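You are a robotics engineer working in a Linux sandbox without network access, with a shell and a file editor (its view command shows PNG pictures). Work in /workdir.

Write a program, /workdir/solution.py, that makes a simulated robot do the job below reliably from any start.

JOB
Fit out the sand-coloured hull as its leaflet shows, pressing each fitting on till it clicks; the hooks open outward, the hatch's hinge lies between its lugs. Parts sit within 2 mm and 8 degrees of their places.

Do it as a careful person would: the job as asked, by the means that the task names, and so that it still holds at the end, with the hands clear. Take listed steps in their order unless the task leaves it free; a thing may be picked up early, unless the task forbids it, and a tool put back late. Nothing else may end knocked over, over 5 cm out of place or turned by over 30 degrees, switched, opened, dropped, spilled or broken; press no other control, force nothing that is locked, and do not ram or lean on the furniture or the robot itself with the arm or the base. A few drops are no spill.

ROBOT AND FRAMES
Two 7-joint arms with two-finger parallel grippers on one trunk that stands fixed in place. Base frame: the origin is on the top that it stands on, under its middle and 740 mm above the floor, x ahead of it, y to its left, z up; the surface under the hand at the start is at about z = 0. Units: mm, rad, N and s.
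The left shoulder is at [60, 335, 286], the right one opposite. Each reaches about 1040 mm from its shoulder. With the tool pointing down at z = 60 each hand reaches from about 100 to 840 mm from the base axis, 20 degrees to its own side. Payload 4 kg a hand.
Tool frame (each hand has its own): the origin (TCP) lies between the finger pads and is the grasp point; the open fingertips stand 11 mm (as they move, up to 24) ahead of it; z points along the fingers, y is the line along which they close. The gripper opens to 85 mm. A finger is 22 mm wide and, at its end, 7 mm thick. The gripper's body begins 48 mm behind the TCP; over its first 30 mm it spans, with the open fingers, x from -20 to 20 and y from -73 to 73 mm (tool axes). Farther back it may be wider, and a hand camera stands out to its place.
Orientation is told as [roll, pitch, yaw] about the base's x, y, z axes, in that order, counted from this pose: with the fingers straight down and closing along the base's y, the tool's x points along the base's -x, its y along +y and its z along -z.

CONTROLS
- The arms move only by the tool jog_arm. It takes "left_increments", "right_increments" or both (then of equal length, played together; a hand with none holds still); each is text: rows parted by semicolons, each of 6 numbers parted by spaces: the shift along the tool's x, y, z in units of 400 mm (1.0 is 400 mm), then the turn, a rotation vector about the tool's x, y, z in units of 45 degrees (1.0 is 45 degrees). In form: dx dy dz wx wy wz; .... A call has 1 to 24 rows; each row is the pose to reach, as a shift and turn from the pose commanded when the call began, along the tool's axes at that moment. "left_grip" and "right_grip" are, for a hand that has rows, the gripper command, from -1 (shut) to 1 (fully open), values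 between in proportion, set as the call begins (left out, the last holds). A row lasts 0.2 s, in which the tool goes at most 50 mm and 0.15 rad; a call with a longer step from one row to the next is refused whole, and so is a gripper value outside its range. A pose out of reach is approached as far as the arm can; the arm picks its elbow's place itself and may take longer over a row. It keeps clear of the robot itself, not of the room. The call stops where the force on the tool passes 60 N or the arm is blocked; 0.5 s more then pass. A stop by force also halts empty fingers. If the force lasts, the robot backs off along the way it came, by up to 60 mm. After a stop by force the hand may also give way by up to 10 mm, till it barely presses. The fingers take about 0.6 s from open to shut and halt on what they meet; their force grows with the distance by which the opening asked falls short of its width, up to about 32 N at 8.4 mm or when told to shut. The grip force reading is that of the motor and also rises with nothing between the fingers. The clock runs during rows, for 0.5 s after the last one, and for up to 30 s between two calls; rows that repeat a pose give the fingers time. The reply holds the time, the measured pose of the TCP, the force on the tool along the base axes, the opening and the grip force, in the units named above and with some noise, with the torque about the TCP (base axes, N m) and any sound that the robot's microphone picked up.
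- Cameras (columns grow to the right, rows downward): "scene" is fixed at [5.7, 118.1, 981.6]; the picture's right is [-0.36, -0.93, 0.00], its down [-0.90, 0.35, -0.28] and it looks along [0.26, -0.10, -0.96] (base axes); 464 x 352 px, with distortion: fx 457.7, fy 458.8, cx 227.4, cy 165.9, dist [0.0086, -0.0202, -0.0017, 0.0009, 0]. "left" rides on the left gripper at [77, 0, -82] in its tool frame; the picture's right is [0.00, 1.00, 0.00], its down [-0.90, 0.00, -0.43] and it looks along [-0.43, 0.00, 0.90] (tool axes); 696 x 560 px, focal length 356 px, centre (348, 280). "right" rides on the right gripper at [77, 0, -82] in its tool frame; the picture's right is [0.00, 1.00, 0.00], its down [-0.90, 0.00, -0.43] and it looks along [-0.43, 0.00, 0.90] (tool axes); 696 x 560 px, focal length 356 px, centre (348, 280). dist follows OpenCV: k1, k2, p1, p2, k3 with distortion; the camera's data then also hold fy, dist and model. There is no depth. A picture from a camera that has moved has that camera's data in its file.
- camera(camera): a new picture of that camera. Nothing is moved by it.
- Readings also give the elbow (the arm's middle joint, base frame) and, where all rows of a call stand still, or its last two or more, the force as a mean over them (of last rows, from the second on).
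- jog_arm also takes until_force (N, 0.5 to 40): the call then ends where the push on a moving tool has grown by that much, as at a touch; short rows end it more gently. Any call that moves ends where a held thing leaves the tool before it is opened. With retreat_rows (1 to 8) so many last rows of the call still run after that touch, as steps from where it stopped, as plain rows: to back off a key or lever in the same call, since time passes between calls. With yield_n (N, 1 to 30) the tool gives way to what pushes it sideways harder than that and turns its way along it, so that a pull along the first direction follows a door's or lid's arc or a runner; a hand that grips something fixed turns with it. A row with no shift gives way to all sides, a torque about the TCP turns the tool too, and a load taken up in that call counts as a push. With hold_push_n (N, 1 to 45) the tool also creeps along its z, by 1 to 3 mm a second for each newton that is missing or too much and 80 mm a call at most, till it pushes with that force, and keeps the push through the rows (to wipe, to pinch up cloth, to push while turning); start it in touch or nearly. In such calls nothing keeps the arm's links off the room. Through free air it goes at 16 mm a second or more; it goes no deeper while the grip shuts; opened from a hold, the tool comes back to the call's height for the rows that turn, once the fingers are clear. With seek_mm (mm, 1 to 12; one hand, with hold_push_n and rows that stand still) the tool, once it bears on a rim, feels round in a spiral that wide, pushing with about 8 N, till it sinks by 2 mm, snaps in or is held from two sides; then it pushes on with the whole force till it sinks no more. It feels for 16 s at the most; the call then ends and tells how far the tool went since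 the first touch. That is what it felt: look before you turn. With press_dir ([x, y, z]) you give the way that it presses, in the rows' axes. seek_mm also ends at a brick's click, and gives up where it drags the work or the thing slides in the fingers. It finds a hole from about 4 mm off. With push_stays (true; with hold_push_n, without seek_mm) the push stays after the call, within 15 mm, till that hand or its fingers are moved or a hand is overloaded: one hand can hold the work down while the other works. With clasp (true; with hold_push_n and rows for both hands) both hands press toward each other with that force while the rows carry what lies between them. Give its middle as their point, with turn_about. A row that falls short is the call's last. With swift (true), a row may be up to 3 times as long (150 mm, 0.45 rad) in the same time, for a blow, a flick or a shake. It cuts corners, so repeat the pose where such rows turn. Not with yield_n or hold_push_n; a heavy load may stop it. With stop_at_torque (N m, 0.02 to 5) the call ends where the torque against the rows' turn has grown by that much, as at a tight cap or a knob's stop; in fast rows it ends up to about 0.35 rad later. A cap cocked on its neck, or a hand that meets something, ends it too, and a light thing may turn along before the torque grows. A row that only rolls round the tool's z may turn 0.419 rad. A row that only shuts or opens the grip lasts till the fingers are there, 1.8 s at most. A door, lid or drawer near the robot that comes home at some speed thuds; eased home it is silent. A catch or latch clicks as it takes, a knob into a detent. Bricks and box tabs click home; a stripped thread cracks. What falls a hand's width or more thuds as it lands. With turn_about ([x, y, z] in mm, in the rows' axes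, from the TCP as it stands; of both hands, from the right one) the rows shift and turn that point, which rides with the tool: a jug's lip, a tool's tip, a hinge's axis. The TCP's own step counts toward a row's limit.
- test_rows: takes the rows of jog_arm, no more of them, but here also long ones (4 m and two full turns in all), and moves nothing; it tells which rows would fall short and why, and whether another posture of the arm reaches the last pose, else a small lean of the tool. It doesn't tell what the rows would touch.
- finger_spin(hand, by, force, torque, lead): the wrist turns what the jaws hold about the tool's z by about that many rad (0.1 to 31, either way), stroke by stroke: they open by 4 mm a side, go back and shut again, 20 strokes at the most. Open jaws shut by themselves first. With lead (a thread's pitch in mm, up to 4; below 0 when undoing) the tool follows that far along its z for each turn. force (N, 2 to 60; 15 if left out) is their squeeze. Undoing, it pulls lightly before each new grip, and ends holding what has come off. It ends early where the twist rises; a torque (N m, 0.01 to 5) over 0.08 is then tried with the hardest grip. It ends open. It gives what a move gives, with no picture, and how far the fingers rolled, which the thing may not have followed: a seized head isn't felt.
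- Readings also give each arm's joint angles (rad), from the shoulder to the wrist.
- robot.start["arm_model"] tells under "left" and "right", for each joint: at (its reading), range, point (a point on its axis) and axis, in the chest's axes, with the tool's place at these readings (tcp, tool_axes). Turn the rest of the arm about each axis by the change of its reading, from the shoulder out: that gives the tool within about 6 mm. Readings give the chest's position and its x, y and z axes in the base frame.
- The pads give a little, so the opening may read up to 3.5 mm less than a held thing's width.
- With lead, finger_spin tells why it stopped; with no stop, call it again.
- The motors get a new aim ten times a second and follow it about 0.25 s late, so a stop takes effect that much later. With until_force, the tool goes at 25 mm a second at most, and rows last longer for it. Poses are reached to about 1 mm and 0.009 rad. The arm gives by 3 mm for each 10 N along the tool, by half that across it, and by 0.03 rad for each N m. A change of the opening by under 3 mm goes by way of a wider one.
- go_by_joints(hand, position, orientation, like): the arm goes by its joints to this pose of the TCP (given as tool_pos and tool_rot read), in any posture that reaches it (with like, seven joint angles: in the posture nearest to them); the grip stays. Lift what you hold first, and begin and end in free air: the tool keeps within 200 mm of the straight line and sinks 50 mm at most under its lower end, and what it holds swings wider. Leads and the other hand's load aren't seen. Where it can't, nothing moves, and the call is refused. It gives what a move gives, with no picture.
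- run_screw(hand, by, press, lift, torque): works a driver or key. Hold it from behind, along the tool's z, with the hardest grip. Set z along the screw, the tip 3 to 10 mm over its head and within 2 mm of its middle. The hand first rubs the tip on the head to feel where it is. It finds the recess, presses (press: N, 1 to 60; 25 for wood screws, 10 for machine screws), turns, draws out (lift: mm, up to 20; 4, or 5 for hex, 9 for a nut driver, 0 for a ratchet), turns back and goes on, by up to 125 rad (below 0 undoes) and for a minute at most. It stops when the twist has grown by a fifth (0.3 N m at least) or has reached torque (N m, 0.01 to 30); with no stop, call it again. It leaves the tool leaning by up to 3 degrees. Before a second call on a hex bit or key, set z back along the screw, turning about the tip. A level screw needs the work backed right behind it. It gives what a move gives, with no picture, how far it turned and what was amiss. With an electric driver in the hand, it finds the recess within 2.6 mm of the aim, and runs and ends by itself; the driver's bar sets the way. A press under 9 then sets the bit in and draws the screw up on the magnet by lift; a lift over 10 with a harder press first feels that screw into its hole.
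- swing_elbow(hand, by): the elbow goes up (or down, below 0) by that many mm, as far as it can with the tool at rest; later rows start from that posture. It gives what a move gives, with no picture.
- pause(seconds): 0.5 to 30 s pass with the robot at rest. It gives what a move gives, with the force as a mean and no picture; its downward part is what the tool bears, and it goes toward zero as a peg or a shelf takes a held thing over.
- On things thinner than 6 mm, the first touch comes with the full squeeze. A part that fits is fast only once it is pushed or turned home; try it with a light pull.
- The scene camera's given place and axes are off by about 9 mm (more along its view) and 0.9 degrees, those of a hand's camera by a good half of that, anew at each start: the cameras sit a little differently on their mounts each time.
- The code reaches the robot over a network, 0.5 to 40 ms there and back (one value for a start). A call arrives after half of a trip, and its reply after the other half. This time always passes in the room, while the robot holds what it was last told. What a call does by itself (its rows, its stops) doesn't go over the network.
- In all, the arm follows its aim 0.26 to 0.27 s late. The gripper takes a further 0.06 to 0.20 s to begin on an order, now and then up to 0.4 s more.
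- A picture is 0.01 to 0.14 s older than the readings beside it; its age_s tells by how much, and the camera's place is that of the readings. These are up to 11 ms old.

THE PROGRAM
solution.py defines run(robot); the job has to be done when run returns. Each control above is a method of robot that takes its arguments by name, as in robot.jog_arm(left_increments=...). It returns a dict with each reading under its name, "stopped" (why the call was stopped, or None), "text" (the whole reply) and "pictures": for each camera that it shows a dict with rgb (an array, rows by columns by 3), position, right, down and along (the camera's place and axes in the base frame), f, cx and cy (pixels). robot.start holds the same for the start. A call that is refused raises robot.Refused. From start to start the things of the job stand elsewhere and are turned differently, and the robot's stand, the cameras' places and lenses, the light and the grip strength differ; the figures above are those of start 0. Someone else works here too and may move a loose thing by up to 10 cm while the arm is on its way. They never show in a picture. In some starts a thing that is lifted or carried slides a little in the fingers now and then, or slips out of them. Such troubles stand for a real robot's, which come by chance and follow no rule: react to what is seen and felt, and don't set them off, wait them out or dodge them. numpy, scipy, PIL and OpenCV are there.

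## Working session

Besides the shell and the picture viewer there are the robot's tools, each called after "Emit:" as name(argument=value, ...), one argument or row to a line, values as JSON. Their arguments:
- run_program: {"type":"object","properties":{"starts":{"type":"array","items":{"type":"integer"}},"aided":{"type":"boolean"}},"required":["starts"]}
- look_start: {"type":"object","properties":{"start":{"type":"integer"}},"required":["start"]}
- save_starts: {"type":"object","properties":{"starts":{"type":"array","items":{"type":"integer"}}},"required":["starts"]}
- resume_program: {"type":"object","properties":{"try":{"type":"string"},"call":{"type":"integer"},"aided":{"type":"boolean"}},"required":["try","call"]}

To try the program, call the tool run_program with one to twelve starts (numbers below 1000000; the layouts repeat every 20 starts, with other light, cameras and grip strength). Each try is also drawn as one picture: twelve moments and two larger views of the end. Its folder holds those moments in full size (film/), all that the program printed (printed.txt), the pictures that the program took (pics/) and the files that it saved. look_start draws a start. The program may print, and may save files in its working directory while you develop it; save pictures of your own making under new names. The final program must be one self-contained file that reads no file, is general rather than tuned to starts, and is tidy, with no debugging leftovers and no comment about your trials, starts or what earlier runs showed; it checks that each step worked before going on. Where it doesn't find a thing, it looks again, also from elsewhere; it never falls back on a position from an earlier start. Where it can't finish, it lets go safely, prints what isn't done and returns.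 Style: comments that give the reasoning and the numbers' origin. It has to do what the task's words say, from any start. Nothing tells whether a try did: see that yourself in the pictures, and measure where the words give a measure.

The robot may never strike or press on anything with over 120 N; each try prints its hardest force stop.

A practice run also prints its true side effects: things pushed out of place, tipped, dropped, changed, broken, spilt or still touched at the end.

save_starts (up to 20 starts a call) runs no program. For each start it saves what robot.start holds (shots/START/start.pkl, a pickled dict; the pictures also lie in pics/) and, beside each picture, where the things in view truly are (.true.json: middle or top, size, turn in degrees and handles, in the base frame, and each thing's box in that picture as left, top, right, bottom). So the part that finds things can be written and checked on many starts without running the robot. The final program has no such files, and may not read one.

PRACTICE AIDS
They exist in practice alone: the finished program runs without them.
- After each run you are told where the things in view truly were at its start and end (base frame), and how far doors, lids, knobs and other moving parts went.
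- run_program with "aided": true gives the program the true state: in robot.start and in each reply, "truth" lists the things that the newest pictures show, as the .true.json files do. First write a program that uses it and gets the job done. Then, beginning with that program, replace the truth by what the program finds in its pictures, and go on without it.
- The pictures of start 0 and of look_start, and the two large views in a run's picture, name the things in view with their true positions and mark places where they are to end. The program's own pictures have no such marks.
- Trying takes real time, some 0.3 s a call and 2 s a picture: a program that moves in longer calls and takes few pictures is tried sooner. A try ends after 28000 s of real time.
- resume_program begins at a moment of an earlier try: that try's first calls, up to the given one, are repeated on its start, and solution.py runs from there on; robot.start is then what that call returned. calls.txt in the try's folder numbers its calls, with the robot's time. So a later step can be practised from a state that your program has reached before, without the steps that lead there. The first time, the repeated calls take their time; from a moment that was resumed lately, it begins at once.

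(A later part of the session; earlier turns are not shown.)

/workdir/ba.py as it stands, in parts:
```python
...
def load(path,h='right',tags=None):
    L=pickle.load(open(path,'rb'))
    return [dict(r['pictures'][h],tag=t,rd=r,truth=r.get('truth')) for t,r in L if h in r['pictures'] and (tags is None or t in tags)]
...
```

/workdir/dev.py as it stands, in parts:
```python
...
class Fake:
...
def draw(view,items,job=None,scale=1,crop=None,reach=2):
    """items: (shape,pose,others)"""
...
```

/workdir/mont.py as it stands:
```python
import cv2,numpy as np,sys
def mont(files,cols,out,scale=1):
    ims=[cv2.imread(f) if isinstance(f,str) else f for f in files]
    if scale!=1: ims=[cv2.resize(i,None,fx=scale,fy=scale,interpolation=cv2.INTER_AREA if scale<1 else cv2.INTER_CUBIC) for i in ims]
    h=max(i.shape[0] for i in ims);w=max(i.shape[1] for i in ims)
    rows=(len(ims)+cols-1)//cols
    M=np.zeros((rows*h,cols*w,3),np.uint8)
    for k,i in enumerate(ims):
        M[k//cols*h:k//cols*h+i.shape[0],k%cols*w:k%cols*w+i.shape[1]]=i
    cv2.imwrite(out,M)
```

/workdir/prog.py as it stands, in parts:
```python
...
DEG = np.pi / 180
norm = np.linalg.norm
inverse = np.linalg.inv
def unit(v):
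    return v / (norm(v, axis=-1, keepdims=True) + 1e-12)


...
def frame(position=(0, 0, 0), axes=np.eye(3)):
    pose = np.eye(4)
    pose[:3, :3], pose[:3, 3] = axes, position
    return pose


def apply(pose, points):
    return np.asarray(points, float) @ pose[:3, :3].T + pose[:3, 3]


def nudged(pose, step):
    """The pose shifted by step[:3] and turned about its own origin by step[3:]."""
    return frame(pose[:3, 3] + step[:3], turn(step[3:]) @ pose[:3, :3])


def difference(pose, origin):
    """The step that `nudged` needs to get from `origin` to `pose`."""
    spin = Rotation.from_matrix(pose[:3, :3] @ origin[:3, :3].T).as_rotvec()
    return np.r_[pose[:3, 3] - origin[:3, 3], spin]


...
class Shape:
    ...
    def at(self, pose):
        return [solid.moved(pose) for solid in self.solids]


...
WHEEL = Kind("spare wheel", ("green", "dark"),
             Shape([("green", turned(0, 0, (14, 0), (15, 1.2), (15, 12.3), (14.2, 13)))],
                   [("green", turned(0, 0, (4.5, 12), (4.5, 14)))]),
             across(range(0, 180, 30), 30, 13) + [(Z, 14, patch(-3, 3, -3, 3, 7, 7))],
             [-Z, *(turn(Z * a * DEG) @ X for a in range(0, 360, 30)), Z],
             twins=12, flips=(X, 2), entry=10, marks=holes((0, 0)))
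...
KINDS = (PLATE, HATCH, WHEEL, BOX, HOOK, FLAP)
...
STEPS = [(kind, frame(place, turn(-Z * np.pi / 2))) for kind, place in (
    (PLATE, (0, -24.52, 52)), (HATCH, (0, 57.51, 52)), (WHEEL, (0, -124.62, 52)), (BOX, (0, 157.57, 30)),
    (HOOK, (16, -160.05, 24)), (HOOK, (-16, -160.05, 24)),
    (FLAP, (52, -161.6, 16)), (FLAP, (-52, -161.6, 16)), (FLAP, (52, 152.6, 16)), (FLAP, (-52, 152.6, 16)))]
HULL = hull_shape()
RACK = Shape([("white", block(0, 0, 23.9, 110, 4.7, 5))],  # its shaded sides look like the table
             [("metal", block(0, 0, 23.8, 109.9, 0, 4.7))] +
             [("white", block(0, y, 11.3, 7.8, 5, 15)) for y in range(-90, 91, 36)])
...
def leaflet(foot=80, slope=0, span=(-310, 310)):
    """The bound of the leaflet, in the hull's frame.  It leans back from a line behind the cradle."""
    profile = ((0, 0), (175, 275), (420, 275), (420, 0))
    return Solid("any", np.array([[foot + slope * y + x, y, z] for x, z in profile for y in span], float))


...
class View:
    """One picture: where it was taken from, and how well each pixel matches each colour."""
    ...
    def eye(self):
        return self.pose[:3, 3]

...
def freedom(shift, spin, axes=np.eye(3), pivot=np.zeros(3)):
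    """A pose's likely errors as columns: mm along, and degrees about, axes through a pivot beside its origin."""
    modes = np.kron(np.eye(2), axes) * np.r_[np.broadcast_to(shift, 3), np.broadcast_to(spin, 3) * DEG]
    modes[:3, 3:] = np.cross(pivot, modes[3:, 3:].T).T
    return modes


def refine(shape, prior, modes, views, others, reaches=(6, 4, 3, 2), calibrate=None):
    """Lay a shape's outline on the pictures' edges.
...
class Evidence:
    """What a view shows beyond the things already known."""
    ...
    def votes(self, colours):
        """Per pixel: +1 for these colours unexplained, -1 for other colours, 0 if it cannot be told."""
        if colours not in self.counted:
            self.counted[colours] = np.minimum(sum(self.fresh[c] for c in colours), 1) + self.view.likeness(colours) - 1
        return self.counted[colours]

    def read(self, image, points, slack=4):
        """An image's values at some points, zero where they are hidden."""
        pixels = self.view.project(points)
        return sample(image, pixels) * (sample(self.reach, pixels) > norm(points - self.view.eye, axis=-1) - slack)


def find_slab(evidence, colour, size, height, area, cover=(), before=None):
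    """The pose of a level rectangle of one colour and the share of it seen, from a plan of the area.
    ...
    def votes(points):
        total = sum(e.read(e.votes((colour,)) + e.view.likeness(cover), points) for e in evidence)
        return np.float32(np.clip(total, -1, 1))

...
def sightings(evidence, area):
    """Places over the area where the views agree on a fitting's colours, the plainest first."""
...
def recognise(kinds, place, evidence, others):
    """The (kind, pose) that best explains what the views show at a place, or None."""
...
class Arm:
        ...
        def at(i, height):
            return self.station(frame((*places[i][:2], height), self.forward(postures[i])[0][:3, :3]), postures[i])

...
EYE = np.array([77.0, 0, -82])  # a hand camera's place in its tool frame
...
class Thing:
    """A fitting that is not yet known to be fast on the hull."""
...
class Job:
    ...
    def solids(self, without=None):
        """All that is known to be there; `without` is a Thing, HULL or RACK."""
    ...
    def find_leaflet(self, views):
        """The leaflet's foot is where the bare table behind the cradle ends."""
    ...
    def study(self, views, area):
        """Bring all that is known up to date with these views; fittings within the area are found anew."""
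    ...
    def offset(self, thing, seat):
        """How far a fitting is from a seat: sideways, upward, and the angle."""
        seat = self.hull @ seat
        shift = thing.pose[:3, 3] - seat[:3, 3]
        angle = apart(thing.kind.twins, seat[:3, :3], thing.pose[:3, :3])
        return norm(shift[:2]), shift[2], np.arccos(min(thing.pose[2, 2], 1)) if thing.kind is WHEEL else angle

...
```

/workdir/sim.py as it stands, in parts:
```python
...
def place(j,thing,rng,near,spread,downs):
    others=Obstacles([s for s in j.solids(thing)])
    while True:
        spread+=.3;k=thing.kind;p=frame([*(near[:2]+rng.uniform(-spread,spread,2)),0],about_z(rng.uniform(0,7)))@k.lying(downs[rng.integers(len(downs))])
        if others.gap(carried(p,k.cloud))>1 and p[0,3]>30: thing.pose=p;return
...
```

```bash
cd /workdir; python - <<'E'
import glob,json,numpy as np
np.set_printoptions(suppress=True,precision=2,linewidth=200)
for f in sorted(glob.glob('runs/031_start1063/pics/*.json'))[:75]:
    d=json.load(open(f))
    p=np.array(d['position']);a=np.array(d['along'])
    R=np.c_[d['right'],d['down'],d['along']]
    l=R.T@(np.array([390,-196,6])-p)
    u=l[:2]/l[2]*d['f']+[d['cx'],d['cy']]
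    print(f.split('/')[-1],p.round(0),u.round(0) if l[2]>0 and 0<u[0]<696 and 0<u[1]<560 else '', end=' | ')
print(d.keys())
E
```

```text
000_left.json [405. 361. 444.]  | 000_right.json [296. -48. 406.] [217. 203.] | 000_scene.json [ 130. -715.  414.] [289. 283.] | 011_left.json [ 417. -183.  217.]  | 015_left.json [299. -83. 217.] [123. 115.] | 018_left.json [297.  67. 217.]  | 022_left.json [298. 218. 217.]  | 026_left.json [416. 318. 217.] [329. 440.] | 029_left.json [458. 120. 217.] [390. 363.] | 033_left.json [196. 241. 280.]  | 036_left.json [179. 145. 280.]  | 041_left.json [179. -24. 280.] [172. 243.] | 045_left.json [ 179. -195.  280.] [347. 244.] | 049_left.json [ 338. -196.  279.]  | 052_left.json [338. -25. 280.]  | 056_left.json [338. 145. 280.]  | 059_left.json [338. 315. 279.]  | 063_left.json [232. -85. 152.]  | 068_left.json [  90. -116.  152.] [460. 413.] | 071_left.json [ 139. -228.  171.] [ 43. 372.] | 076_left.json [ 134. -236.  138.]  | 082_left.json [ 134. -235.  127.]  | 092_left.json [413. -36. 178.]  | 101_left.json [413. -35. 190.]  | 106_left.json [195. 241. 280.]  | 109_left.json [179. 145. 280.]  | 114_left.json [180. -25. 280.] [171. 244.] | 117_left.json [ 179. -195.  280.] [347. 244.] | 121_left.json [ 338. -195.  280.]  | 124_left.json [338. -24. 280.]  | 127_left.json [338. 145. 279.]  | 130_left.json [337. 315. 280.]  | 134_left.json [413.  14. 199.] [459. 289.] | 137_left.json [241. -85. 200.] [186. 244.] | 141_left.json [ 413. -184.  199.]  | 144_left.json [411. -34. 199.]  | 147_left.json [240.  65. 199.]  | 151_left.json [412. 163. 200.] [507. 380.] | 154_left.json [412. 314. 199.] [534. 433.] | 158_left.json [240. 215. 199.]  | 161_left.json [412. 115. 199.]  | 166_left.json [ 570. -150.  199.] [569. 209.] | 169_left.json [361.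 -85. 199.] [102.  32.] | 173_left.json [532.  14. 199.] [327. 338.] | 176_left.json [531. 164. 199.] [398. 408.] | 179_left.json [360.  64. 199.]  | 183_left.json [532. -34. 199.]  | 186_left.json [531. 116. 199.]  | 189_left.json [360. 215. 198.]  | 193_left.json [532. 314. 199.] [443. 453.] | 196_left.json [436. 246. 242.] [370. 399.] | 199_left.json [296.  80. 242.]  | 203_left.json [511.  41. 242.]  | 206_left.json [220. 203. 279.]  | 209_left.json [220.  33. 280.]  | 212_left.json [ 221. -138.  280.] [137. 114.] | 215_left.json [ 185. -240.  280.] [337. 243.] | 219_left.json [297. -83. 280.]  | 222_left.json [297.  87. 279.]  | 225_left.json [297. 258. 280.]  | 228_left.json [332. 360. 280.]  | 232_left.json [361. -97. 153.] [345. 226.] | 235_left.json [ 292. -225.  153.] [348. 227.] | 238_left.json [ 380. -262.  172.] [348. 227.] | 243_left.json [ 385. -268.  138.] [348. 299.] | 249_left.json [ 385. -267.  126.] [348. 312.] | 262_left.json [416. 199. 177.]  | 270_left.json [416. 196. 191.]  | 274_left.json [396.  68. 155.]  | 277_left.json [277. 153. 154.] [400. 439.] | 282_left.json [193.  33. 154.]  | 286_left.json [361.  93. 139.]  | 293_left.json [360.  93. 127.]  | 300_left.json [479. -96. 183.] [614. 189.] | 311_left.json [478. -96. 192.] [605. 177.] | dict_keys(['position', 'right', 'down', 'along', 'f', 'cx', 'cy', 'age_s'])
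```

```bash
cd /workdir; python - <<'E'
import cv2,numpy as np
ims=[]
for n,(x,y) in (('041',(172,243)),('045',(347,244)),('212',(137,114)),('215',(337,243))):
    im=cv2.imread(f'runs/031_start1063/pics/{n}_left.png')
    c=cv2.resize(im[y-40:y+40,x-40:x+40],None,fx=4,fy=4,interpolation=cv2.INTER_CUBIC)
    ims.append(np.vstack([cv2.resize(im,(320,257)),c]))
    print(n,im[y-3:y+3,x-3:x+3].reshape(-1,3).mean(0)[::-1])
cv2.imwrite('v/m3.png',np.hstack(ims))
E
```

```text
041 [82.11111111 99.08333333 66.91666667]
045 [103.36111111 122.          88.55555556]
212 [ 93.72222222 110.16666667  80.94444444]
215 [ 94.25       111.25        81.33333333]
```

View /workdir/v/m3.png

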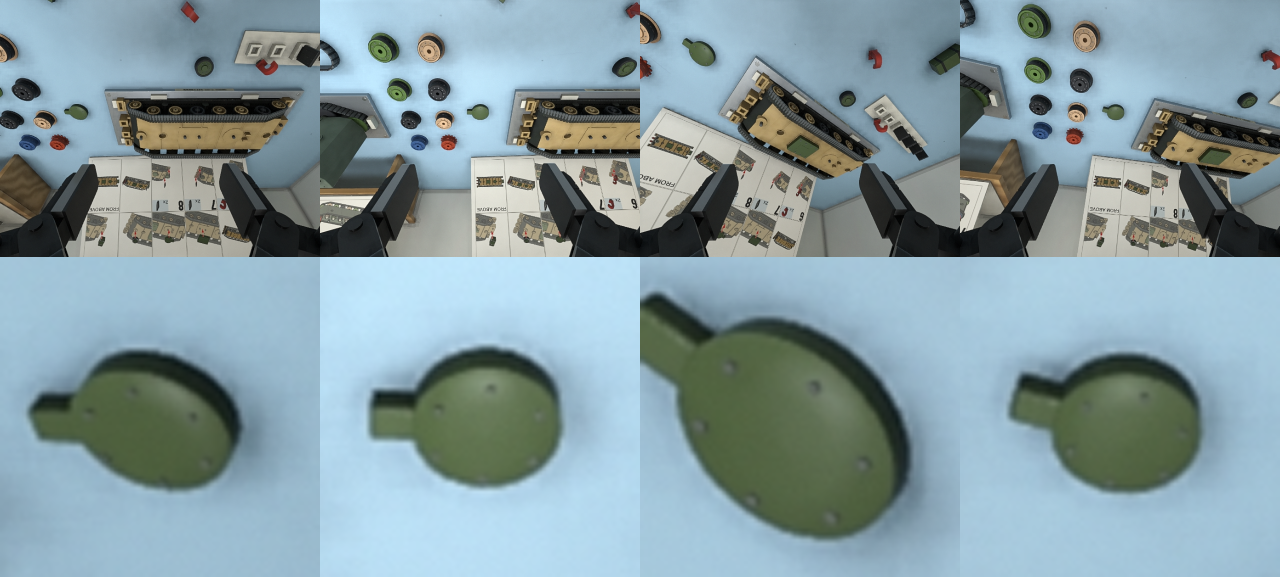

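```bash
cd /workdir; cat > pure.py <<'E'
from dev import *
class Pure:
    """views of an un-aided run, from its pictures alone"""
    def __init__(s,run):
        s.dir='runs/'+run; s.job=Job(Fake(pickle.load(open('shots/0/start.pkl','rb')))); s.arm={a.hand:a for a in s.job.arms}
        s.given=frame(EYE,Rotation.from_matrix(np.c_[[0,1,0],unit(np.array([-.9,0,-.43])),unit(np.array([-.43,0,.9]))]).as_matrix())
    def view(s,n,opening=85):
        f=glob.glob(f'{s.dir}/pics/{n:03d}_*.json')[0]; d=json.load(open(f)); hand=f[:-5].split('_')[-1]
        d['rgb']=cv2.imread(f[:-5]+'.png')[:,:,::-1].copy()
        tool=frame(d['position'],Rotation.from_matrix(np.c_[d['right'],d['down'],d['along']]).as_matrix())@inverse(s.given)
        v=View(d,s.arm[hand].camera,tool,opening); v.id=n; v.rgb=d['rgb']; v.tool=tool; return v
    def calibrate(s,ids,hull):
        V=[s.view(i) for i in ids]; j=s.job
        j.hull,m=refine(HULL,frame(hull),freedom((8,8,.5),(.1,.1,3)),V,[],(20,14,9,6,4,3,2,2),V[0].camera); j.cradled=j.hull; j.find_leaflet(V); print('hull',j.hull[:3,3],m)
E
cat > m4.py <<'E'
from pure import *
P=Pure('031_start1063'); P.calibrate([11,15,18,22,26,29],(415,69,0)); j=P.job
V=[P.view(i) for i in (33,36,41,45,49,52,56,59)]
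rec=prog.recognise
def r2(kinds,place,ev,oth):
    r=rec(kinds,place,ev,oth); print(place.round(0), r and (r[0].name, apply(r[1],r[0].shape.middle).round(1))); return r
prog.recognise=r2
j.study(V,j.bench)
ev=[Evidence(v,j.solids(RACK)) for v in V]
for e in ev: print(e.view.id, e.read(e.votes(("green","red","dark")),np.array([[390.,-196,6],[390,-190,8]])), e.read(e.fresh['green'],np.array([[390.,-196,6]])))
print(j.leaflet.corners)
E
python m4.py
```

```text
hull [414.41  64.65   0.05] 0.9137225734473782
[ 183. -169.   18.] ('armour plate', array([ 175.8, -172.3,    4.7]))
[ 384. -190.   14.] ('hatch cover', array([ 390.6, -196.2,    5.6]))
[144. 112.  14.] ('stowage box', array([141.1, 111.9,  11.4]))
[293.  51.  13.] ('spare wheel', array([294.2,  50.5,   7.3]))
[  9. -92.  81.] None
[  10. -147.   83.] None
[   9. -109.   83.] None
[   8. -267.   84.] None
[272. 304.  26.] ('mud flap', array([271.6, 301.8,  26.8]))
[270. 267.  26.] ('mud flap', array([270.5, 265.8,  26.6]))
[287. 143.  26.] ('tow hook', array([284.9, 143.3,  24.7]))
[268. 194.  28.] ('mud flap', array([268.4, 193.8,  27. ]))
[216.  15.  21.] ('tow hook', array([217.6,  16.1,  19.1]))
[269. 232.  26.] ('mud flap', array([269.5, 229.8,  26.8]))
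[   6. -189.   86.] None
[  9. -81.  70.] None
[   9. -154.   60.] None
[  25. -221.   63.] None
33 [0. 0.] [0.]
36 [0. 0.] [0.]
41 [0. 0.] [0.]
45 [0. 0.] [0.]
49 [0. 0.] [0.]
52 [0. 0.] [0.]
56 [0. 0.] [0.]
59 [0. 0.] [0.]
[[ 130.43 -300.      0.  ]
 [ 109.75  160.      0.  ]
 [ 305.43 -300.    275.  ]
 [ 284.75  160.    275.  ]
 [ 550.43 -300.    275.  ]
 [ 529.75  160.    275.  ]
 [ 550.43 -300.      0.  ]
 [ 529.75  160.      0.  ]]
```

```bash
cd /workdir; cat > m4.py <<'E'
from pure import *
P=Pure('031_start1063'); P.calibrate([11,15,18,22,26,29],(415,69,0)); j=P.job
print(difference(j.arms[0].camera.mount,np.eye(4))*[1,1,1,1e3,1e3,1e3])
rng=np.random.default_rng(0)
for ids in ((33,36,41,45,49,52,56,59),(106,109,114,117,121,124,127,130)):
  for k in range(6):
    V=[P.view(i) for i in ids]
    for v in V: v.given=nudged(v.given,np.r_[rng.normal(0,.4,3),0,0,0]*(k>0))
    ev=[Evidence(v,j.solids(RACK)) for v in V]
    out=[]
    for place in sightings(ev,j.bench):
        if norm(place-[390,-196,6])<40:
            r=recognise(KINDS,place,ev,j.solids()); out.append((place.round(0), r and (r[0].name, apply(r[1],r[0].shape.middle).round(1))))
    print(ids[0],k,out)
E
python m4.py
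```

```text
hull [414.41  64.65   0.05] 0.9137225734473782
[-0.85 -1.61  3.25 -2.84 12.95  4.83]
33 0 [(array([ 384., -190.,   14.]), ('hatch cover', array([ 390.6, -196.2,    5.6])))]
33 1 [(array([ 384., -190.,   14.]), ('hatch cover', array([ 390.5, -196.3,    5.6])))]
33 2 [(array([ 384., -191.,   14.]), ('hatch cover', array([ 390.5, -196.5,    5.5])))]
33 3 [(array([ 384., -190.,   14.]), ('hatch cover', array([ 390.5, -195.9,    5.4])))]
33 4 [(array([ 384., -190.,   14.]), ('hatch cover', array([ 390.5, -196.6,    5.6])))]
33 5 [(array([ 383., -190.,   14.]), ('hatch cover', array([ 390.2, -196.4,    5.5])))]
106 0 [(array([ 384., -190.,   14.]), ('spare wheel', array([ 389.3, -189.1,    6.9])))]
106 1 [(array([ 384., -190.,   14.]), ('hatch cover', array([ 390.8, -196.5,    5.4])))]
106 2 [(array([ 384., -190.,   14.]), ('hatch cover', array([ 390.5, -196.3,    5.4])))]
106 3 [(array([ 384., -190.,   14.]), ('spare wheel', array([ 389.9, -188.8,    6.2])))]
106 4 [(array([ 384., -189.,   14.]), ('hatch cover', array([ 390.4, -195.6,    5.4])))]
106 5 [(array([ 384., -190.,   14.]), ('hatch cover', array([ 391.1, -195.9,    5.4])))]
```

```bash
cd /workdir; cp solution.py sol_v1.py; cp -r src src_v1; md5sum solution.py
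```

```text
fc08db288766913f8f942716d974bc41  solution.py
```

Emit:
run_program(
  starts=[1126,1147,1168,1189,1210,1231],
  aided=false,
)

```text
start 1126: the program ran to its end; ended at 943 s after 524 calls; force stops 0; side effects: none; picture: runs/032_start1126/film.png
truly, at the start (base frame, mm): large mud flap middle [201.0, 286.0, 27.0], turned -64.0 degrees; large mud flap middle [217.0, 253.0, 27.0], turned -64.0 degrees; large mud flap middle [233.0, 221.0, 27.0], turned -64.0 degrees; large mud flap middle [249.0, 189.0, 27.0], turned -64.0 degrees; large tow hook middle [204.0, -100.0, 19.0], turned 154.0 degrees; large tow hook middle [277.0, -60.0, 19.0], turned 87.0 degrees; large spare wheel middle [359.0, 288.0, 7.0], turned -118.0 degrees; large armour plate middle [192.0, 47.0, 5.0], turned -175.0 degrees; large hatch cover middle [170.0, -51.0, 6.0], turned -17.0 degrees; large stowage box middle [222.0, -215.0, 11.0], turned -81.0 degrees; large sand-coloured hull middle [415.0, 65.0, 36.0], turned -90.0 degrees; fittings rack middle [241.0, 205.0, 8.0], turned -64.0 degrees; leaflet middle [642.0, 72.0, 133.0], turned -89.0 degrees; road wheel middle [409.0, -268.0, 10.0], turned -90.0 degrees; road wheel middle [337.0, -268.0, 10.0], turned -90.0 degrees; toothed drive wheel middle [481.0, -268.0, 10.0], turned -90.0 degrees
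truly, at the end (base frame, mm): large mud flap middle [363.0, 216.0, 35.0], turned -90.0 degrees; large mud flap middle [467.0, 216.0, 35.0], turned -90.0 degrees; large mud flap middle [467.0, -98.0, 35.0], turned 90.0 degrees; large tow hook middle [431.0, -99.0, 43.0], turned -92.0 degrees; large spare wheel middle [415.0, -61.0, 59.0], turned -179.0 degrees; large armour plate middle [415.0, 39.0, 57.0], turned -90.0 degrees; large hatch cover middle [415.0, 126.0, 58.0], turned -90.0 degrees; large stowage box middle [415.0, 221.0, 41.0], turned -90.0 degrees
Note: armour plate: it is no longer where it was
All ten fittings have clicked on and sit in their places.

start 1147: the program ran to its end; ended at 1441 s after 731 calls; force stops 0; side effects: none; picture: runs/032_start1147/film.png
truly, at the start (base frame, mm): large mud flap middle [254.0, 307.0, 27.0], turned -94.0 degrees; large mud flap middle [251.0, 271.0, 27.0], turned -94.0 degrees; large mud flap middle [248.0, 235.0, 27.0], turned -94.0 degrees; large mud flap middle [246.0, 199.0, 27.0], turned -94.0 degrees; large tow hook middle [242.0, 160.0, 26.0], turned -94.0 degrees; large tow hook middle [240.0, 124.0, 26.0], turned -94.0 degrees; large spare wheel middle [317.0, 178.0, 7.0], turned 73.0 degrees; large armour plate middle [164.0, -179.0, 5.0], turned -48.0 degrees; large hatch cover middle [205.0, 18.0, 6.0], turned 22.0 degrees; large stowage box middle [363.0, -176.0, 11.0], turned 72.0 degrees; large sand-coloured hull middle [415.0, 65.0, 36.0], turned -90.0 degrees; fittings rack middle [247.0, 217.0, 8.0], turned -94.0 degrees; leaflet middle [621.0, 132.0, 133.0], turned -87.0 degrees
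truly, at the end (base frame, mm): large mud flap middle [364.0, 218.0, 35.0], turned -90.0 degrees; large mud flap middle [468.0, 217.0, 35.0], turned -91.0 degrees; large mud flap middle [364.0, -96.0, 35.0], turned -90.0 degrees; large mud flap middle [468.0, -97.0, 35.0], turned -90.0 degrees; large tow hook middle [400.0, -98.0, 43.0], turned -90.0 degrees; large tow hook middle [432.0, -98.0, 43.0], turned -90.0 degrees; large spare wheel middle [416.0, -59.0, 59.0], turned -4.0 degrees; large armour plate middle [416.0, 41.0, 57.0], turned -90.0 degrees; large hatch cover middle [416.0, 128.0, 58.0], turned -90.0 degrees; large stowage box middle [416.0, 223.0, 41.0], turned 90.0 degrees
Note: tow hook: it slipped out of the fingers
Note: tow hook: it is no longer where it was
Note: mud flap: it slipped out of the fingers
Note: heard: pop
All ten fittings have clicked on and sit in their places.

start 1168: the program ran to its end; ended at 938 s after 519 calls; force stops 0; side effects: none; picture: runs/032_start1168/film.png
truly, at the start (base frame, mm): large mud flap middle [307.0, 296.0, 27.0], turned -97.0 degrees; large mud flap middle [302.0, 260.0, 27.0], turned -97.0 degrees; large mud flap middle [298.0, 225.0, 27.0], turned -97.0 degrees; large mud flap middle [293.0, 189.0, 27.0], turned -97.0 degrees; large tow hook middle [276.0, 54.0, 19.0], turned -126.0 degrees; large tow hook middle [284.0, 114.0, 26.0], turned -97.0 degrees; large spare wheel middle [214.0, 192.0, 7.0], turned 78.0 degrees; large armour plate middle [367.0, -185.0, 5.0], turned 65.0 degrees; large hatch cover middle [274.0, -106.0, 6.0], turned 121.0 degrees; large stowage box middle [178.0, -56.0, 11.0], turned -171.0 degrees; fittings rack middle [296.0, 207.0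, 8.0], turned -97.0 degrees; large sand-coloured hull middle [415.0, 65.0, 36.0], turned -90.0 degrees; leaflet middle [620.0, 144.0, 133.0], turned -89.0 degrees; road wheel middle [409.0, -268.0, 10.0], turned -90.0 degrees; road wheel middle [337.0, -268.0, 10.0], turned -90.0 degrees; toothed drive wheel middle [481.0, -268.0, 10.0], turned -90.0 degrees
truly, at the end (base frame, mm): large mud flap middle [363.0, 217.0, 35.0], turned 90.0 degrees; large mud flap middle [467.0, 217.0, 35.0], turned -90.0 degrees; large mud flap middle [364.0, -97.0, 35.0], turned -90.0 degrees; large mud flap middle [468.0, -97.0, 35.0], turned -90.0 degrees; large tow hook middle [432.0, -98.0, 43.0], turned -90.0 degrees; large tow hook middle [400.0, -98.0, 43.0], turned -90.0 degrees; large spare wheel middle [416.0, -60.0, 59.0], turned 30.0 degrees; large armour plate middle [415.0, 40.0, 57.0], turned 90.0 degrees; large hatch cover middle [415.0, 127.0, 58.0], turned -90.0 degrees; large stowage box middle [415.0, 222.0, 41.0], turned -90.0 degrees
Note: mud flap: it slipped out of the fingers
Note: heard: pop
All ten fittings have clicked on and sit in their places.

start 1189: the program ran to its end; ended at 830 s after 483 calls; force stops 0; side effects: none; picture: runs/032_start1189/film.png
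truly, at the start (base frame, mm): large mud flap middle [284.0, 250.0, 27.0], turned -92.0 degrees; large mud flap middle [283.0, 214.0, 27.0], turned -92.0 degrees; large mud flap middle [282.0, 178.0, 27.0], turned -92.0 degrees; large mud flap middle [280.0, 142.0, 27.0], turned -92.0 degrees; large tow hook middle [267.0, 15.0, 19.0], turned -41.0 degrees; large tow hook middle [277.0, 67.0, 26.0], turned -92.0 degrees; large spare wheel middle [271.0, -39.0, 7.0], turned -7.0 degrees; large armour plate middle [162.0, -179.0, 5.0], turned -46.0 degrees; large hatch cover middle [144.0, 103.0, 6.0], turned -19.0 degrees; large stowage box middle [235.0, -97.0, 11.0], turned -143.0 degrees; leaflet middle [616.0, 49.0, 133.0], turned -87.0 degrees; large sand-coloured hull middle [415.0, 65.0, 36.0], turned -90.0 degrees; fittings rack middle [281.0, 160.0, 8.0], turned -92.0 degrees; toothed drive wheel middle [481.0, -268.0, 10.0], turned -90.0 degrees; road wheel middle [409.0, -268.0, 10.0], turned -90.0 degrees; road wheel middle [337.0, -268.0, 10.0], turned -90.0 degrees
truly, at the end (base frame, mm): large mud flap middle [364.0, 217.0, 35.0], turned -92.0 degrees; large mud flap middle [468.0, 217.0, 35.0], turned -90.0 degrees; large armour plate middle [415.0, 40.0, 57.0], turned -90.0 degrees; large hatch cover middle [415.0, 127.0, 58.0], turned -90.0 degrees; large stowage box middle [416.0, 222.0, 41.0], turned -90.0 degrees
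Note: heard: pop
All ten fittings have clicked on and sit in their places.

start 1210: the program ran to its end; ended at 912 s after 502 calls; force stops 0; side effects: none; picture: runs/032_start1210/film.png
truly, at the start (base frame, mm): large mud flap middle [260.0, 514.0, 27.0], turned -86.0 degrees; large mud flap middle [263.0, 478.0, 27.0], turned -86.0 degrees; large mud flap middle [266.0, 442.0, 27.0], turned -86.0 degrees; large mud flap middle [268.0, 406.0, 27.0], turned -86.0 degrees; large tow hook middle [271.0, 367.0, 26.0], turned -86.0 degrees; large tow hook middle [298.0, 215.0, 19.0], turned -162.0 degrees; large spare wheel middle [242.0, 576.0, 7.0], turned 29.0 degrees; large armour plate middle [51.0, 128.0, 5.0], turned -156.0 degrees; large hatch cover middle [242.0, 204.0, 6.0], turned 155.0 degrees; large stowage box middle [149.0, 175.0, 11.0], turned 173.0 degrees; fittings rack middle [267.0, 424.0, 8.0], turned -86.0 degrees; road wheel middle [409.0, -68.0, 10.0], turned -90.0 degrees; road wheel middle [337.0, -68.0, 10.0], turned -90.0 degrees; large sand-coloured hull middle [415.0, 265.0, 36.0], turned -90.0 degrees; toothed drive wheel middle [481.0, -68.0, 10.0], turned -90.0 degrees; road wheel middle [265.0, -68.0, 10.0], turned -90.0 degrees
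truly, at the end (base frame, mm): large mud flap middle [364.0, 417.0, 35.0], turned -90.0 degrees; large mud flap middle [468.0, 417.0, 35.0], turned -90.0 degrees; large mud flap middle [363.0, 103.0, 35.0], turned -91.0 degrees; large mud flap middle [467.0, 103.0, 35.0], turned -90.0 degrees; large tow hook middle [399.0, 101.0, 43.0], turned -90.0 degrees; large tow hook middle [431.0, 101.0, 43.0], turned -90.0 degrees; large spare wheel middle [415.0, 140.0, 59.0], turned -17.0 degrees; large armour plate middle [415.0, 240.0, 57.0], turned 90.0 degrees; large hatch cover middle [416.0, 327.0, 58.0], turned -90.0 degrees; large stowage box middle [416.0, 422.0, 41.0], turned 90.0 degrees
Note: heard: pop
Note: heard: pop
All ten fittings have clicked on and sit in their places.

start 1231: the program ran to its end; ended at 952 s after 544 calls; force stops 0; side effects: none; picture: runs/032_start1231/film.png
truly, at the start (base frame, mm): large mud flap middle [290.0, 319.0, 27.0], turned -92.0 degrees; large mud flap middle [288.0, 283.0, 27.0], turned -92.0 degrees; large mud flap middle [287.0, 247.0, 27.0], turned -92.0 degrees; large mud flap middle [286.0, 211.0, 27.0], turned -92.0 degrees; large tow hook middle [238.0, 66.0, 19.0], turned 38.0 degrees; large tow hook middle [238.0, 133.0, 5.0], turned 117.0 degrees; large spare wheel middle [216.0, -11.0, 7.0], turned 40.0 degrees; large armour plate middle [289.0, -122.0, 5.0], turned -35.0 degrees; large hatch cover middle [161.0, 61.0, 6.0], turned -24.0 degrees; large stowage box middle [202.0, -86.0, 11.0], turned 44.0 degrees; large sand-coloured hull middle [415.0, 65.0, 36.0], turned -90.0 degrees; leaflet middle [617.0, 107.0, 133.0], turned -84.0 degrees; fittings rack middle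 [286.0, 229.0, 8.0], turned -92.0 degrees; road wheel middle [409.0, -268.0, 10.0], turned -90.0 degrees; road wheel middle [337.0, -268.0, 10.0], turned -90.0 degrees; toothed drive wheel middle [481.0, -268.0, 10.0], turned -90.0 degrees
truly, at the end (base frame, mm): large mud flap middle [362.0, 216.0, 35.0], turned -90.0 degrees; large mud flap middle [467.0, -97.0, 35.0], turned -90.0 degrees; large tow hook middle [431.0, -99.0, 43.0], turned -90.0 degrees; large tow hook middle [399.0, -99.0, 43.0], turned -90.0 degrees; large hatch cover middle [414.0, 127.0, 58.0], turned -90.0 degrees; large stowage box middle [414.0, 222.0, 41.0], turned 89.0 degrees
All ten fittings have clicked on and sit in their places.
```

```bash
cd /workdir; cat > fin.py <<'E'
from pure import *
import os
rows=[]
for run in sys.argv[1:]:
    P=Pure(run); j=P.job
    N=sorted(int(os.path.basename(f).split('_')[0]) for f in glob.glob(P.dir+'/pics/*.json'))
    hand=lambda n: glob.glob(f'{P.dir}/pics/{n:03d}_*.json')[0][:-5].split('_')[-1]
    last=[n for n in N[-6:] if hand(n)==hand(N[-1])]
    V=[P.view(n) for n in last]
    pose,seen=find_slab([Evidence(v,[]) for v in V],"sand",(85,265),51,((150,650),(-350,450)),("green",))
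    h=frame(pose[:3,3]+[0,4,0]); oth=lambda h:[s for k,seat in STEPS for s in k.shape.at(h@seat)]
    for _ in range(2): h,m=refine(HULL,h,freedom((8,8,.5),(.1,.1,3)),V,oth(h),(20,14,9,6,4,3,2,2),V[0].camera)
    j.hull=h; print(run,'hull',h[:3,3].round(1),'%.2f'%m)
    out=[]
    for i,(k,seat) in enumerate(STEPS):
        j.fitted={n:s for n,s in enumerate(STEPS) if n!=i}; t=Thing(k,h@seat); j.loose=[t]
        p,m=refine(k.shape,h@seat,freedom((2,2,2),(3,3,4*(k is not WHEEL))),V,j.solids(t)); t.pose=p
        o=j.offset(t,seat); out.append('%s %.1f/%.1f/%.0f m%.1f'%(k.name.split()[-1],o[0],o[1],o[2]/DEG,m))
    print('  ',' | '.join(out))
    rows.append(np.hstack([cv2.resize(draw(v,[],crop=(apply(h,[0,y,35]),150)),(330,330)) for v,y in ((V[0],-130),(V[1],-130),(V[-2],130),(V[-1],130))]))
cv2.imwrite('v/m3.png',np.vstack(rows))
E
python fin.py 032_start1126 032_start1189 032_start1231
```

```text
032_start1126 hull [415.1  63.9   0. ] 0.89
   plate 0.1/1.4/0 m0.9 | cover 0.1/1.0/0 m0.8 | wheel 0.2/1.0/2 m0.8 | box 1.1/0.3/4 m0.8 | hook 0.4/1.0/3 m0.9 | hook 0.1/1.1/3 m0.9 | flap 0.2/0.2/1 m0.9 | flap 0.4/-0.7/1 m0.8 | flap 0.2/0.6/1 m0.9 | flap 0.5/0.4/1 m0.9
032_start1189 hull [414.7  64.9  -0.1] 0.90
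   plate 0.0/1.5/0 m0.8 | cover 0.2/1.1/1 m0.8 | wheel 0.3/1.1/3 m0.8 | box 1.0/0.5/5 m0.9 | hook 0.4/1.2/2 m0.9 | hook 0.7/1.2/1 m0.9 | flap 0.3/0.5/1 m0.9 | flap 0.2/0.4/1 m0.9 | flap 0.1/0.8/2 m0.9 | flap 0.3/0.8/2 m0.9
032_start1231 hull [414.2  63.3  -0. ] 0.90
   plate 0.1/1.5/0 m0.9 | cover 0.1/1.0/1 m0.9 | wheel 0.4/1.2/2 m0.8 | box 0.0/1.0/1 m0.9 | hook 0.5/1.3/2 m0.9 | hook 0.5/1.3/2 m0.9 | flap 0.2/0.6/1 m0.9 | flap 0.7/-0.3/1 m0.8 | flap 0.2/0.8/0 m0.9 | flap 0.1/0.8/1 m0.9
```

View /workdir/v/m3.png

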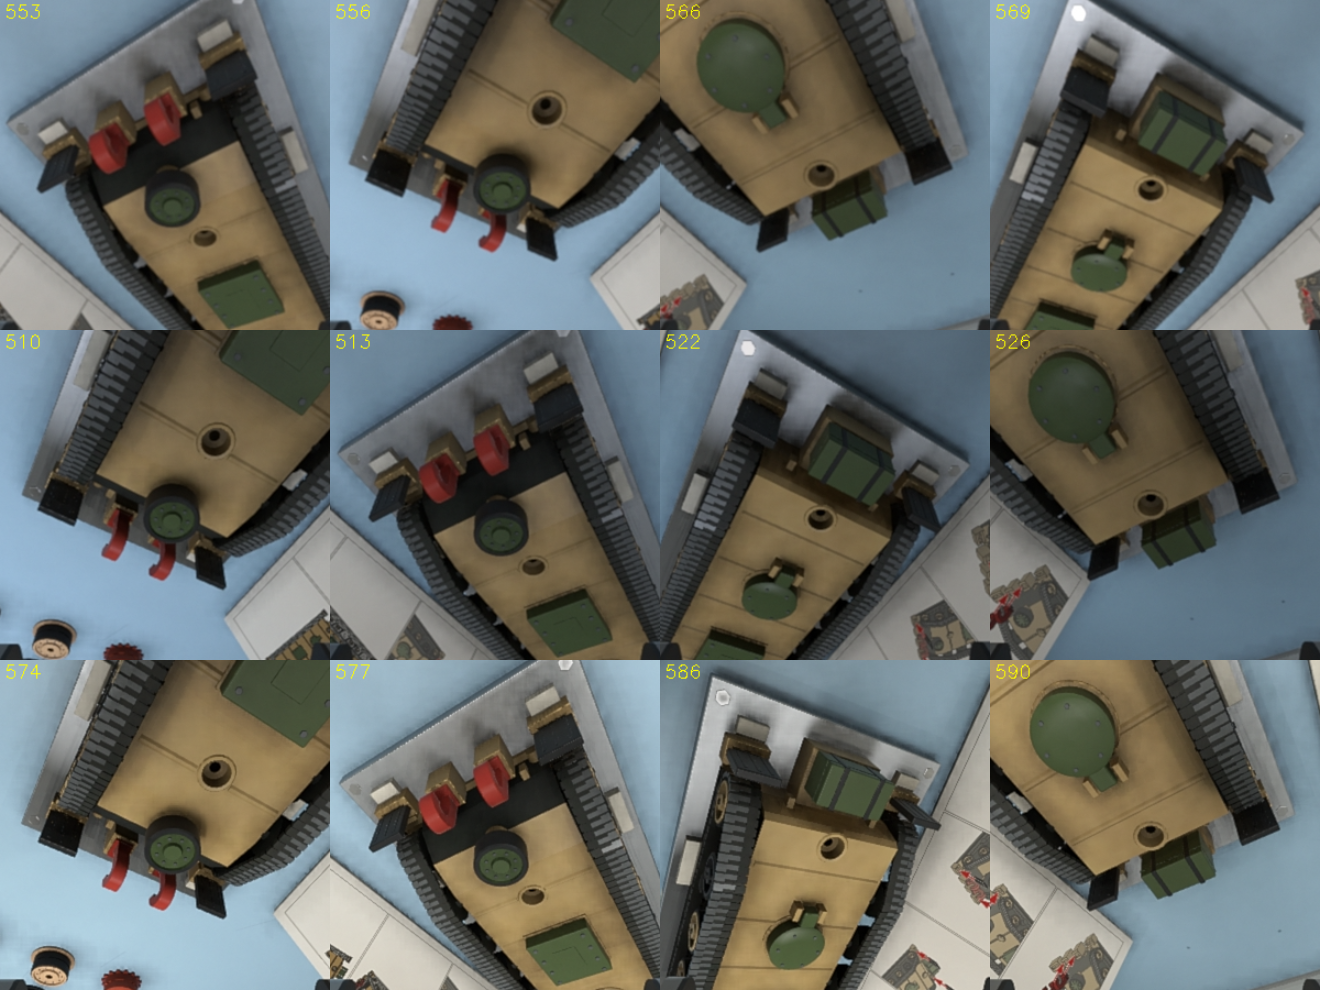

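Emit:
run_program(
  starts=[1252,1273,1294,1315],
  aided=false,
)

```text
start 1252: the program ran to its end; ended at 993 s after 539 calls; force stops 0; side effects: none; picture: runs/033_start1252/film.png
truly, at the start (base frame, mm): large mud flap middle [300.0, 322.0, 27.0], turned -98.0 degrees; large mud flap middle [295.0, 287.0, 27.0], turned -98.0 degrees; large mud flap middle [290.0, 251.0, 27.0], turned -98.0 degrees; large mud flap middle [285.0, 215.0, 27.0], turned -98.0 degrees; large tow hook middle [255.0, -60.0, 19.0], turned 40.0 degrees; large tow hook middle [239.0, 74.0, 19.0], turned 25.0 degrees; large spare wheel middle [135.0, 224.0, 7.0], turned -172.0 degrees; large armour plate middle [271.0, -129.0, 5.0], turned -66.0 degrees; large hatch cover middle [151.0, -2.0, 6.0], turned -159.0 degrees; large stowage box middle [158.0, 103.0, 11.0], turned -90.0 degrees; large sand-coloured hull middle [415.0, 65.0, 36.0], turned -90.0 degrees; leaflet middle [633.0, 67.0, 133.0], turned -90.0 degrees; fittings rack middle [287.0, 233.0, 8.0], turned -98.0 degrees; road wheel middle [409.0, -268.0, 10.0], turned -90.0 degrees; road wheel middle [337.0, -268.0, 10.0], turned -90.0 degrees; toothed drive wheel middle [481.0, -268.0, 10.0], turned -90.0 degrees
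truly, at the end (base frame, mm): large mud flap middle [363.0, 217.0, 35.0], turned -91.0 degrees; large mud flap middle [467.0, 217.0, 35.0], turned -90.0 degrees; large mud flap middle [363.0, -97.0, 35.0], turned -91.0 degrees; large mud flap middle [467.0, -97.0, 35.0], turned -90.0 degrees; large tow hook middle [431.0, -98.0, 43.0], turned -90.0 degrees; large tow hook middle [399.0, -98.0, 43.0], turned -90.0 degrees; large spare wheel middle [415.0, -60.0, 59.0], turned 113.0 degrees; large armour plate middle [415.0, 40.0, 57.0], turned -90.0 degrees; large hatch cover middle [415.0, 127.0, 58.0], turned -89.0 degrees; large stowage box middle [415.0, 222.0, 41.0], turned -90.0 degrees
Note: armour plate: it slipped out of the fingers
Note: heard: pop
Note: heard: pop
All ten fittings have clicked on and sit in their places.

start 1273: the program ran to its end; ended at 833 s after 498 calls; force stops 0; side effects: none; picture: runs/033_start1273/film.png
truly, at the start (base frame, mm): large mud flap middle [253.0, 413.0, 27.0], turned -90.0 degrees; large mud flap middle [253.0, 377.0, 27.0], turned -90.0 degrees; large mud flap middle [252.0, 341.0, 27.0], turned -90.0 degrees; large mud flap middle [252.0, 305.0, 27.0], turned -90.0 degrees; large tow hook middle [252.0, 265.0, 26.0], turned -90.0 degrees; large tow hook middle [251.0, 229.0, 26.0], turned -90.0 degrees; large spare wheel middle [315.0, 105.0, 7.0], turned 17.0 degrees; large armour plate middle [182.0, -111.0, 5.0], turned -58.0 degrees; large hatch cover middle [244.0, 125.0, 6.0], turned -143.0 degrees; large stowage box middle [452.0, -75.0, 11.0], turned -133.0 degrees; fittings rack middle [252.0, 323.0, 8.0], turned -90.0 degrees; large sand-coloured hull middle [415.0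, 165.0, 36.0], turned -90.0 degrees; leaflet middle [635.0, 78.0, 133.0], turned -90.0 degrees; road wheel middle [337.0, -168.0, 10.0], turned -90.0 degrees; road wheel middle [409.0, -168.0, 10.0], turned -90.0 degrees; road wheel middle [265.0, -168.0, 10.0], turned -90.0 degrees
truly, at the end (base frame, mm): large mud flap middle [363.0, 317.0, 35.0], turned -91.0 degrees; large mud flap middle [467.0, 317.0, 35.0], turned -90.0 degrees; large mud flap middle [363.0, 3.0, 35.0], turned -90.0 degrees; large mud flap middle [467.0, 3.0, 35.0], turned -90.0 degrees; large tow hook middle [399.0, 2.0, 43.0], turned -90.0 degrees; large tow hook middle [431.0, 2.0, 43.0], turned -89.0 degrees; large spare wheel middle [415.0, 40.0, 59.0], turned 35.0 degrees; large armour plate middle [415.0, 140.0, 57.0], turned -90.0 degrees; large hatch cover middle [415.0, 227.0, 58.0], turned -90.0 degrees; large stowage box middle [415.0, 322.0, 41.0], turned -90.0 degrees
All ten fittings have clicked on and sit in their places.

start 1294: the program ran to its end; ended at 1161 s after 639 calls; force stops 0; side effects: none; picture: runs/033_start1294/film.png
truly, at the start (base frame, mm): large mud flap middle [292.0, 277.0, 27.0], turned -103.0 degrees; large mud flap middle [284.0, 242.0, 27.0], turned -103.0 degrees; large mud flap middle [276.0, 207.0, 27.0], turned -103.0 degrees; large mud flap middle [267.0, 172.0, 27.0], turned -103.0 degrees; large tow hook middle [258.0, 133.0, 26.0], turned -103.0 degrees; large tow hook middle [250.0, 98.0, 26.0], turned -103.0 degrees; large spare wheel middle [212.0, -70.0, 7.0], turned 33.0 degrees; large armour plate middle [115.0, 30.0, 5.0], turned -6.0 degrees; large hatch cover middle [129.0, 169.0, 6.0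], turned 125.0 degrees; large stowage box middle [213.0, -179.0, 11.0], turned 24.0 degrees; large sand-coloured hull middle [415.0, 65.0, 36.0], turned -90.0 degrees; leaflet middle [613.0, 92.0, 133.0], turned -91.0 degrees; fittings rack middle [271.0, 189.0, 8.0], turned -103.0 degrees; road wheel middle [409.0, -268.0, 10.0], turned -90.0 degrees; road wheel middle [337.0, -268.0, 10.0], turned -90.0 degrees; toothed drive wheel middle [481.0, -268.0, 10.0], turned -90.0 degrees
truly, at the end (base frame, mm): large mud flap middle [363.0, 218.0, 35.0], turned 90.0 degrees; large mud flap middle [467.0, 217.0, 35.0], turned -90.0 degrees; large spare wheel middle [414.0, -60.0, 59.0], turned 48.0 degrees; large armour plate middle [415.0, 40.0, 57.0], turned 90.0 degrees; large hatch cover middle [415.0, 127.0, 58.0], turned -90.0 degrees; large stowage box middle [415.0, 222.0, 41.0], turned 90.0 degrees
Note: mud flap: it does not sit on its place
Note: heard: pop
All ten fittings have clicked on and sit in their places.

start 1315: the program ran to its end; ended at 1210 s after 617 calls; force stops 0; side effects: none; picture: runs/033_start1315/film.png
truly, at the start (base frame, mm): large mud flap middle [246.0, 324.0, 27.0], turned -79.0 degrees; large mud flap middle [253.0, 288.0, 27.0], turned -79.0 degrees; large mud flap middle [260.0, 253.0, 27.0], turned -79.0 degrees; large mud flap middle [266.0, 218.0, 27.0], turned -79.0 degrees; large tow hook middle [274.0, 179.0, 26.0], turned -79.0 degrees; large tow hook middle [281.0, 144.0, 26.0], turned -79.0 degrees; large spare wheel middle [244.0, -69.0, 7.0], turned 34.0 degrees; large armour plate middle [441.0, -191.0, 5.0], turned 43.0 degrees; large hatch cover middle [163.0, 52.0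, 6.0], turned -157.0 degrees; large stowage box middle [230.0, -193.0, 11.0], turned -109.0 degrees; large sand-coloured hull middle [415.0, 65.0, 36.0], turned -90.0 degrees; leaflet middle [625.0, 110.0, 133.0], turned -88.0 degrees; fittings rack middle [263.0, 235.0, 8.0], turned -79.0 degrees; road wheel middle [337.0, -268.0, 10.0], turned -90.0 degrees; road wheel middle [409.0, -268.0, 10.0], turned -90.0 degrees; road wheel middle [265.0, -268.0, 10.0], turned -90.0 degrees
truly, at the end (base frame, mm): large mud flap middle [364.0, 216.0, 35.0], turned -90.0 degrees; large mud flap middle [468.0, 216.0, 35.0], turned -90.0 degrees; large mud flap middle [364.0, -98.0, 35.0], turned -90.0 degrees; large mud flap middle [468.0, -98.0, 35.0], turned 90.0 degrees; large tow hook middle [399.0, -99.0, 43.0], turned -90.0 degrees; large tow hook middle [432.0, -99.0, 43.0], turned -90.0 degrees; large spare wheel middle [416.0, -61.0, 59.0], turned 48.0 degrees; large armour plate middle [416.0, 39.0, 57.0], turned 90.0 degrees; large hatch cover middle [416.0, 126.0, 58.0], turned -90.0 degrees; large stowage box middle [416.0, 221.0, 41.0], turned -90.0 degrees
Note: armour plate: it is no longer where it was
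Note: tow hook: it slipped out of the fingers
Note: heard: pop
Note: heard: pop
All ten fittings have clicked on and sit in their places.
```

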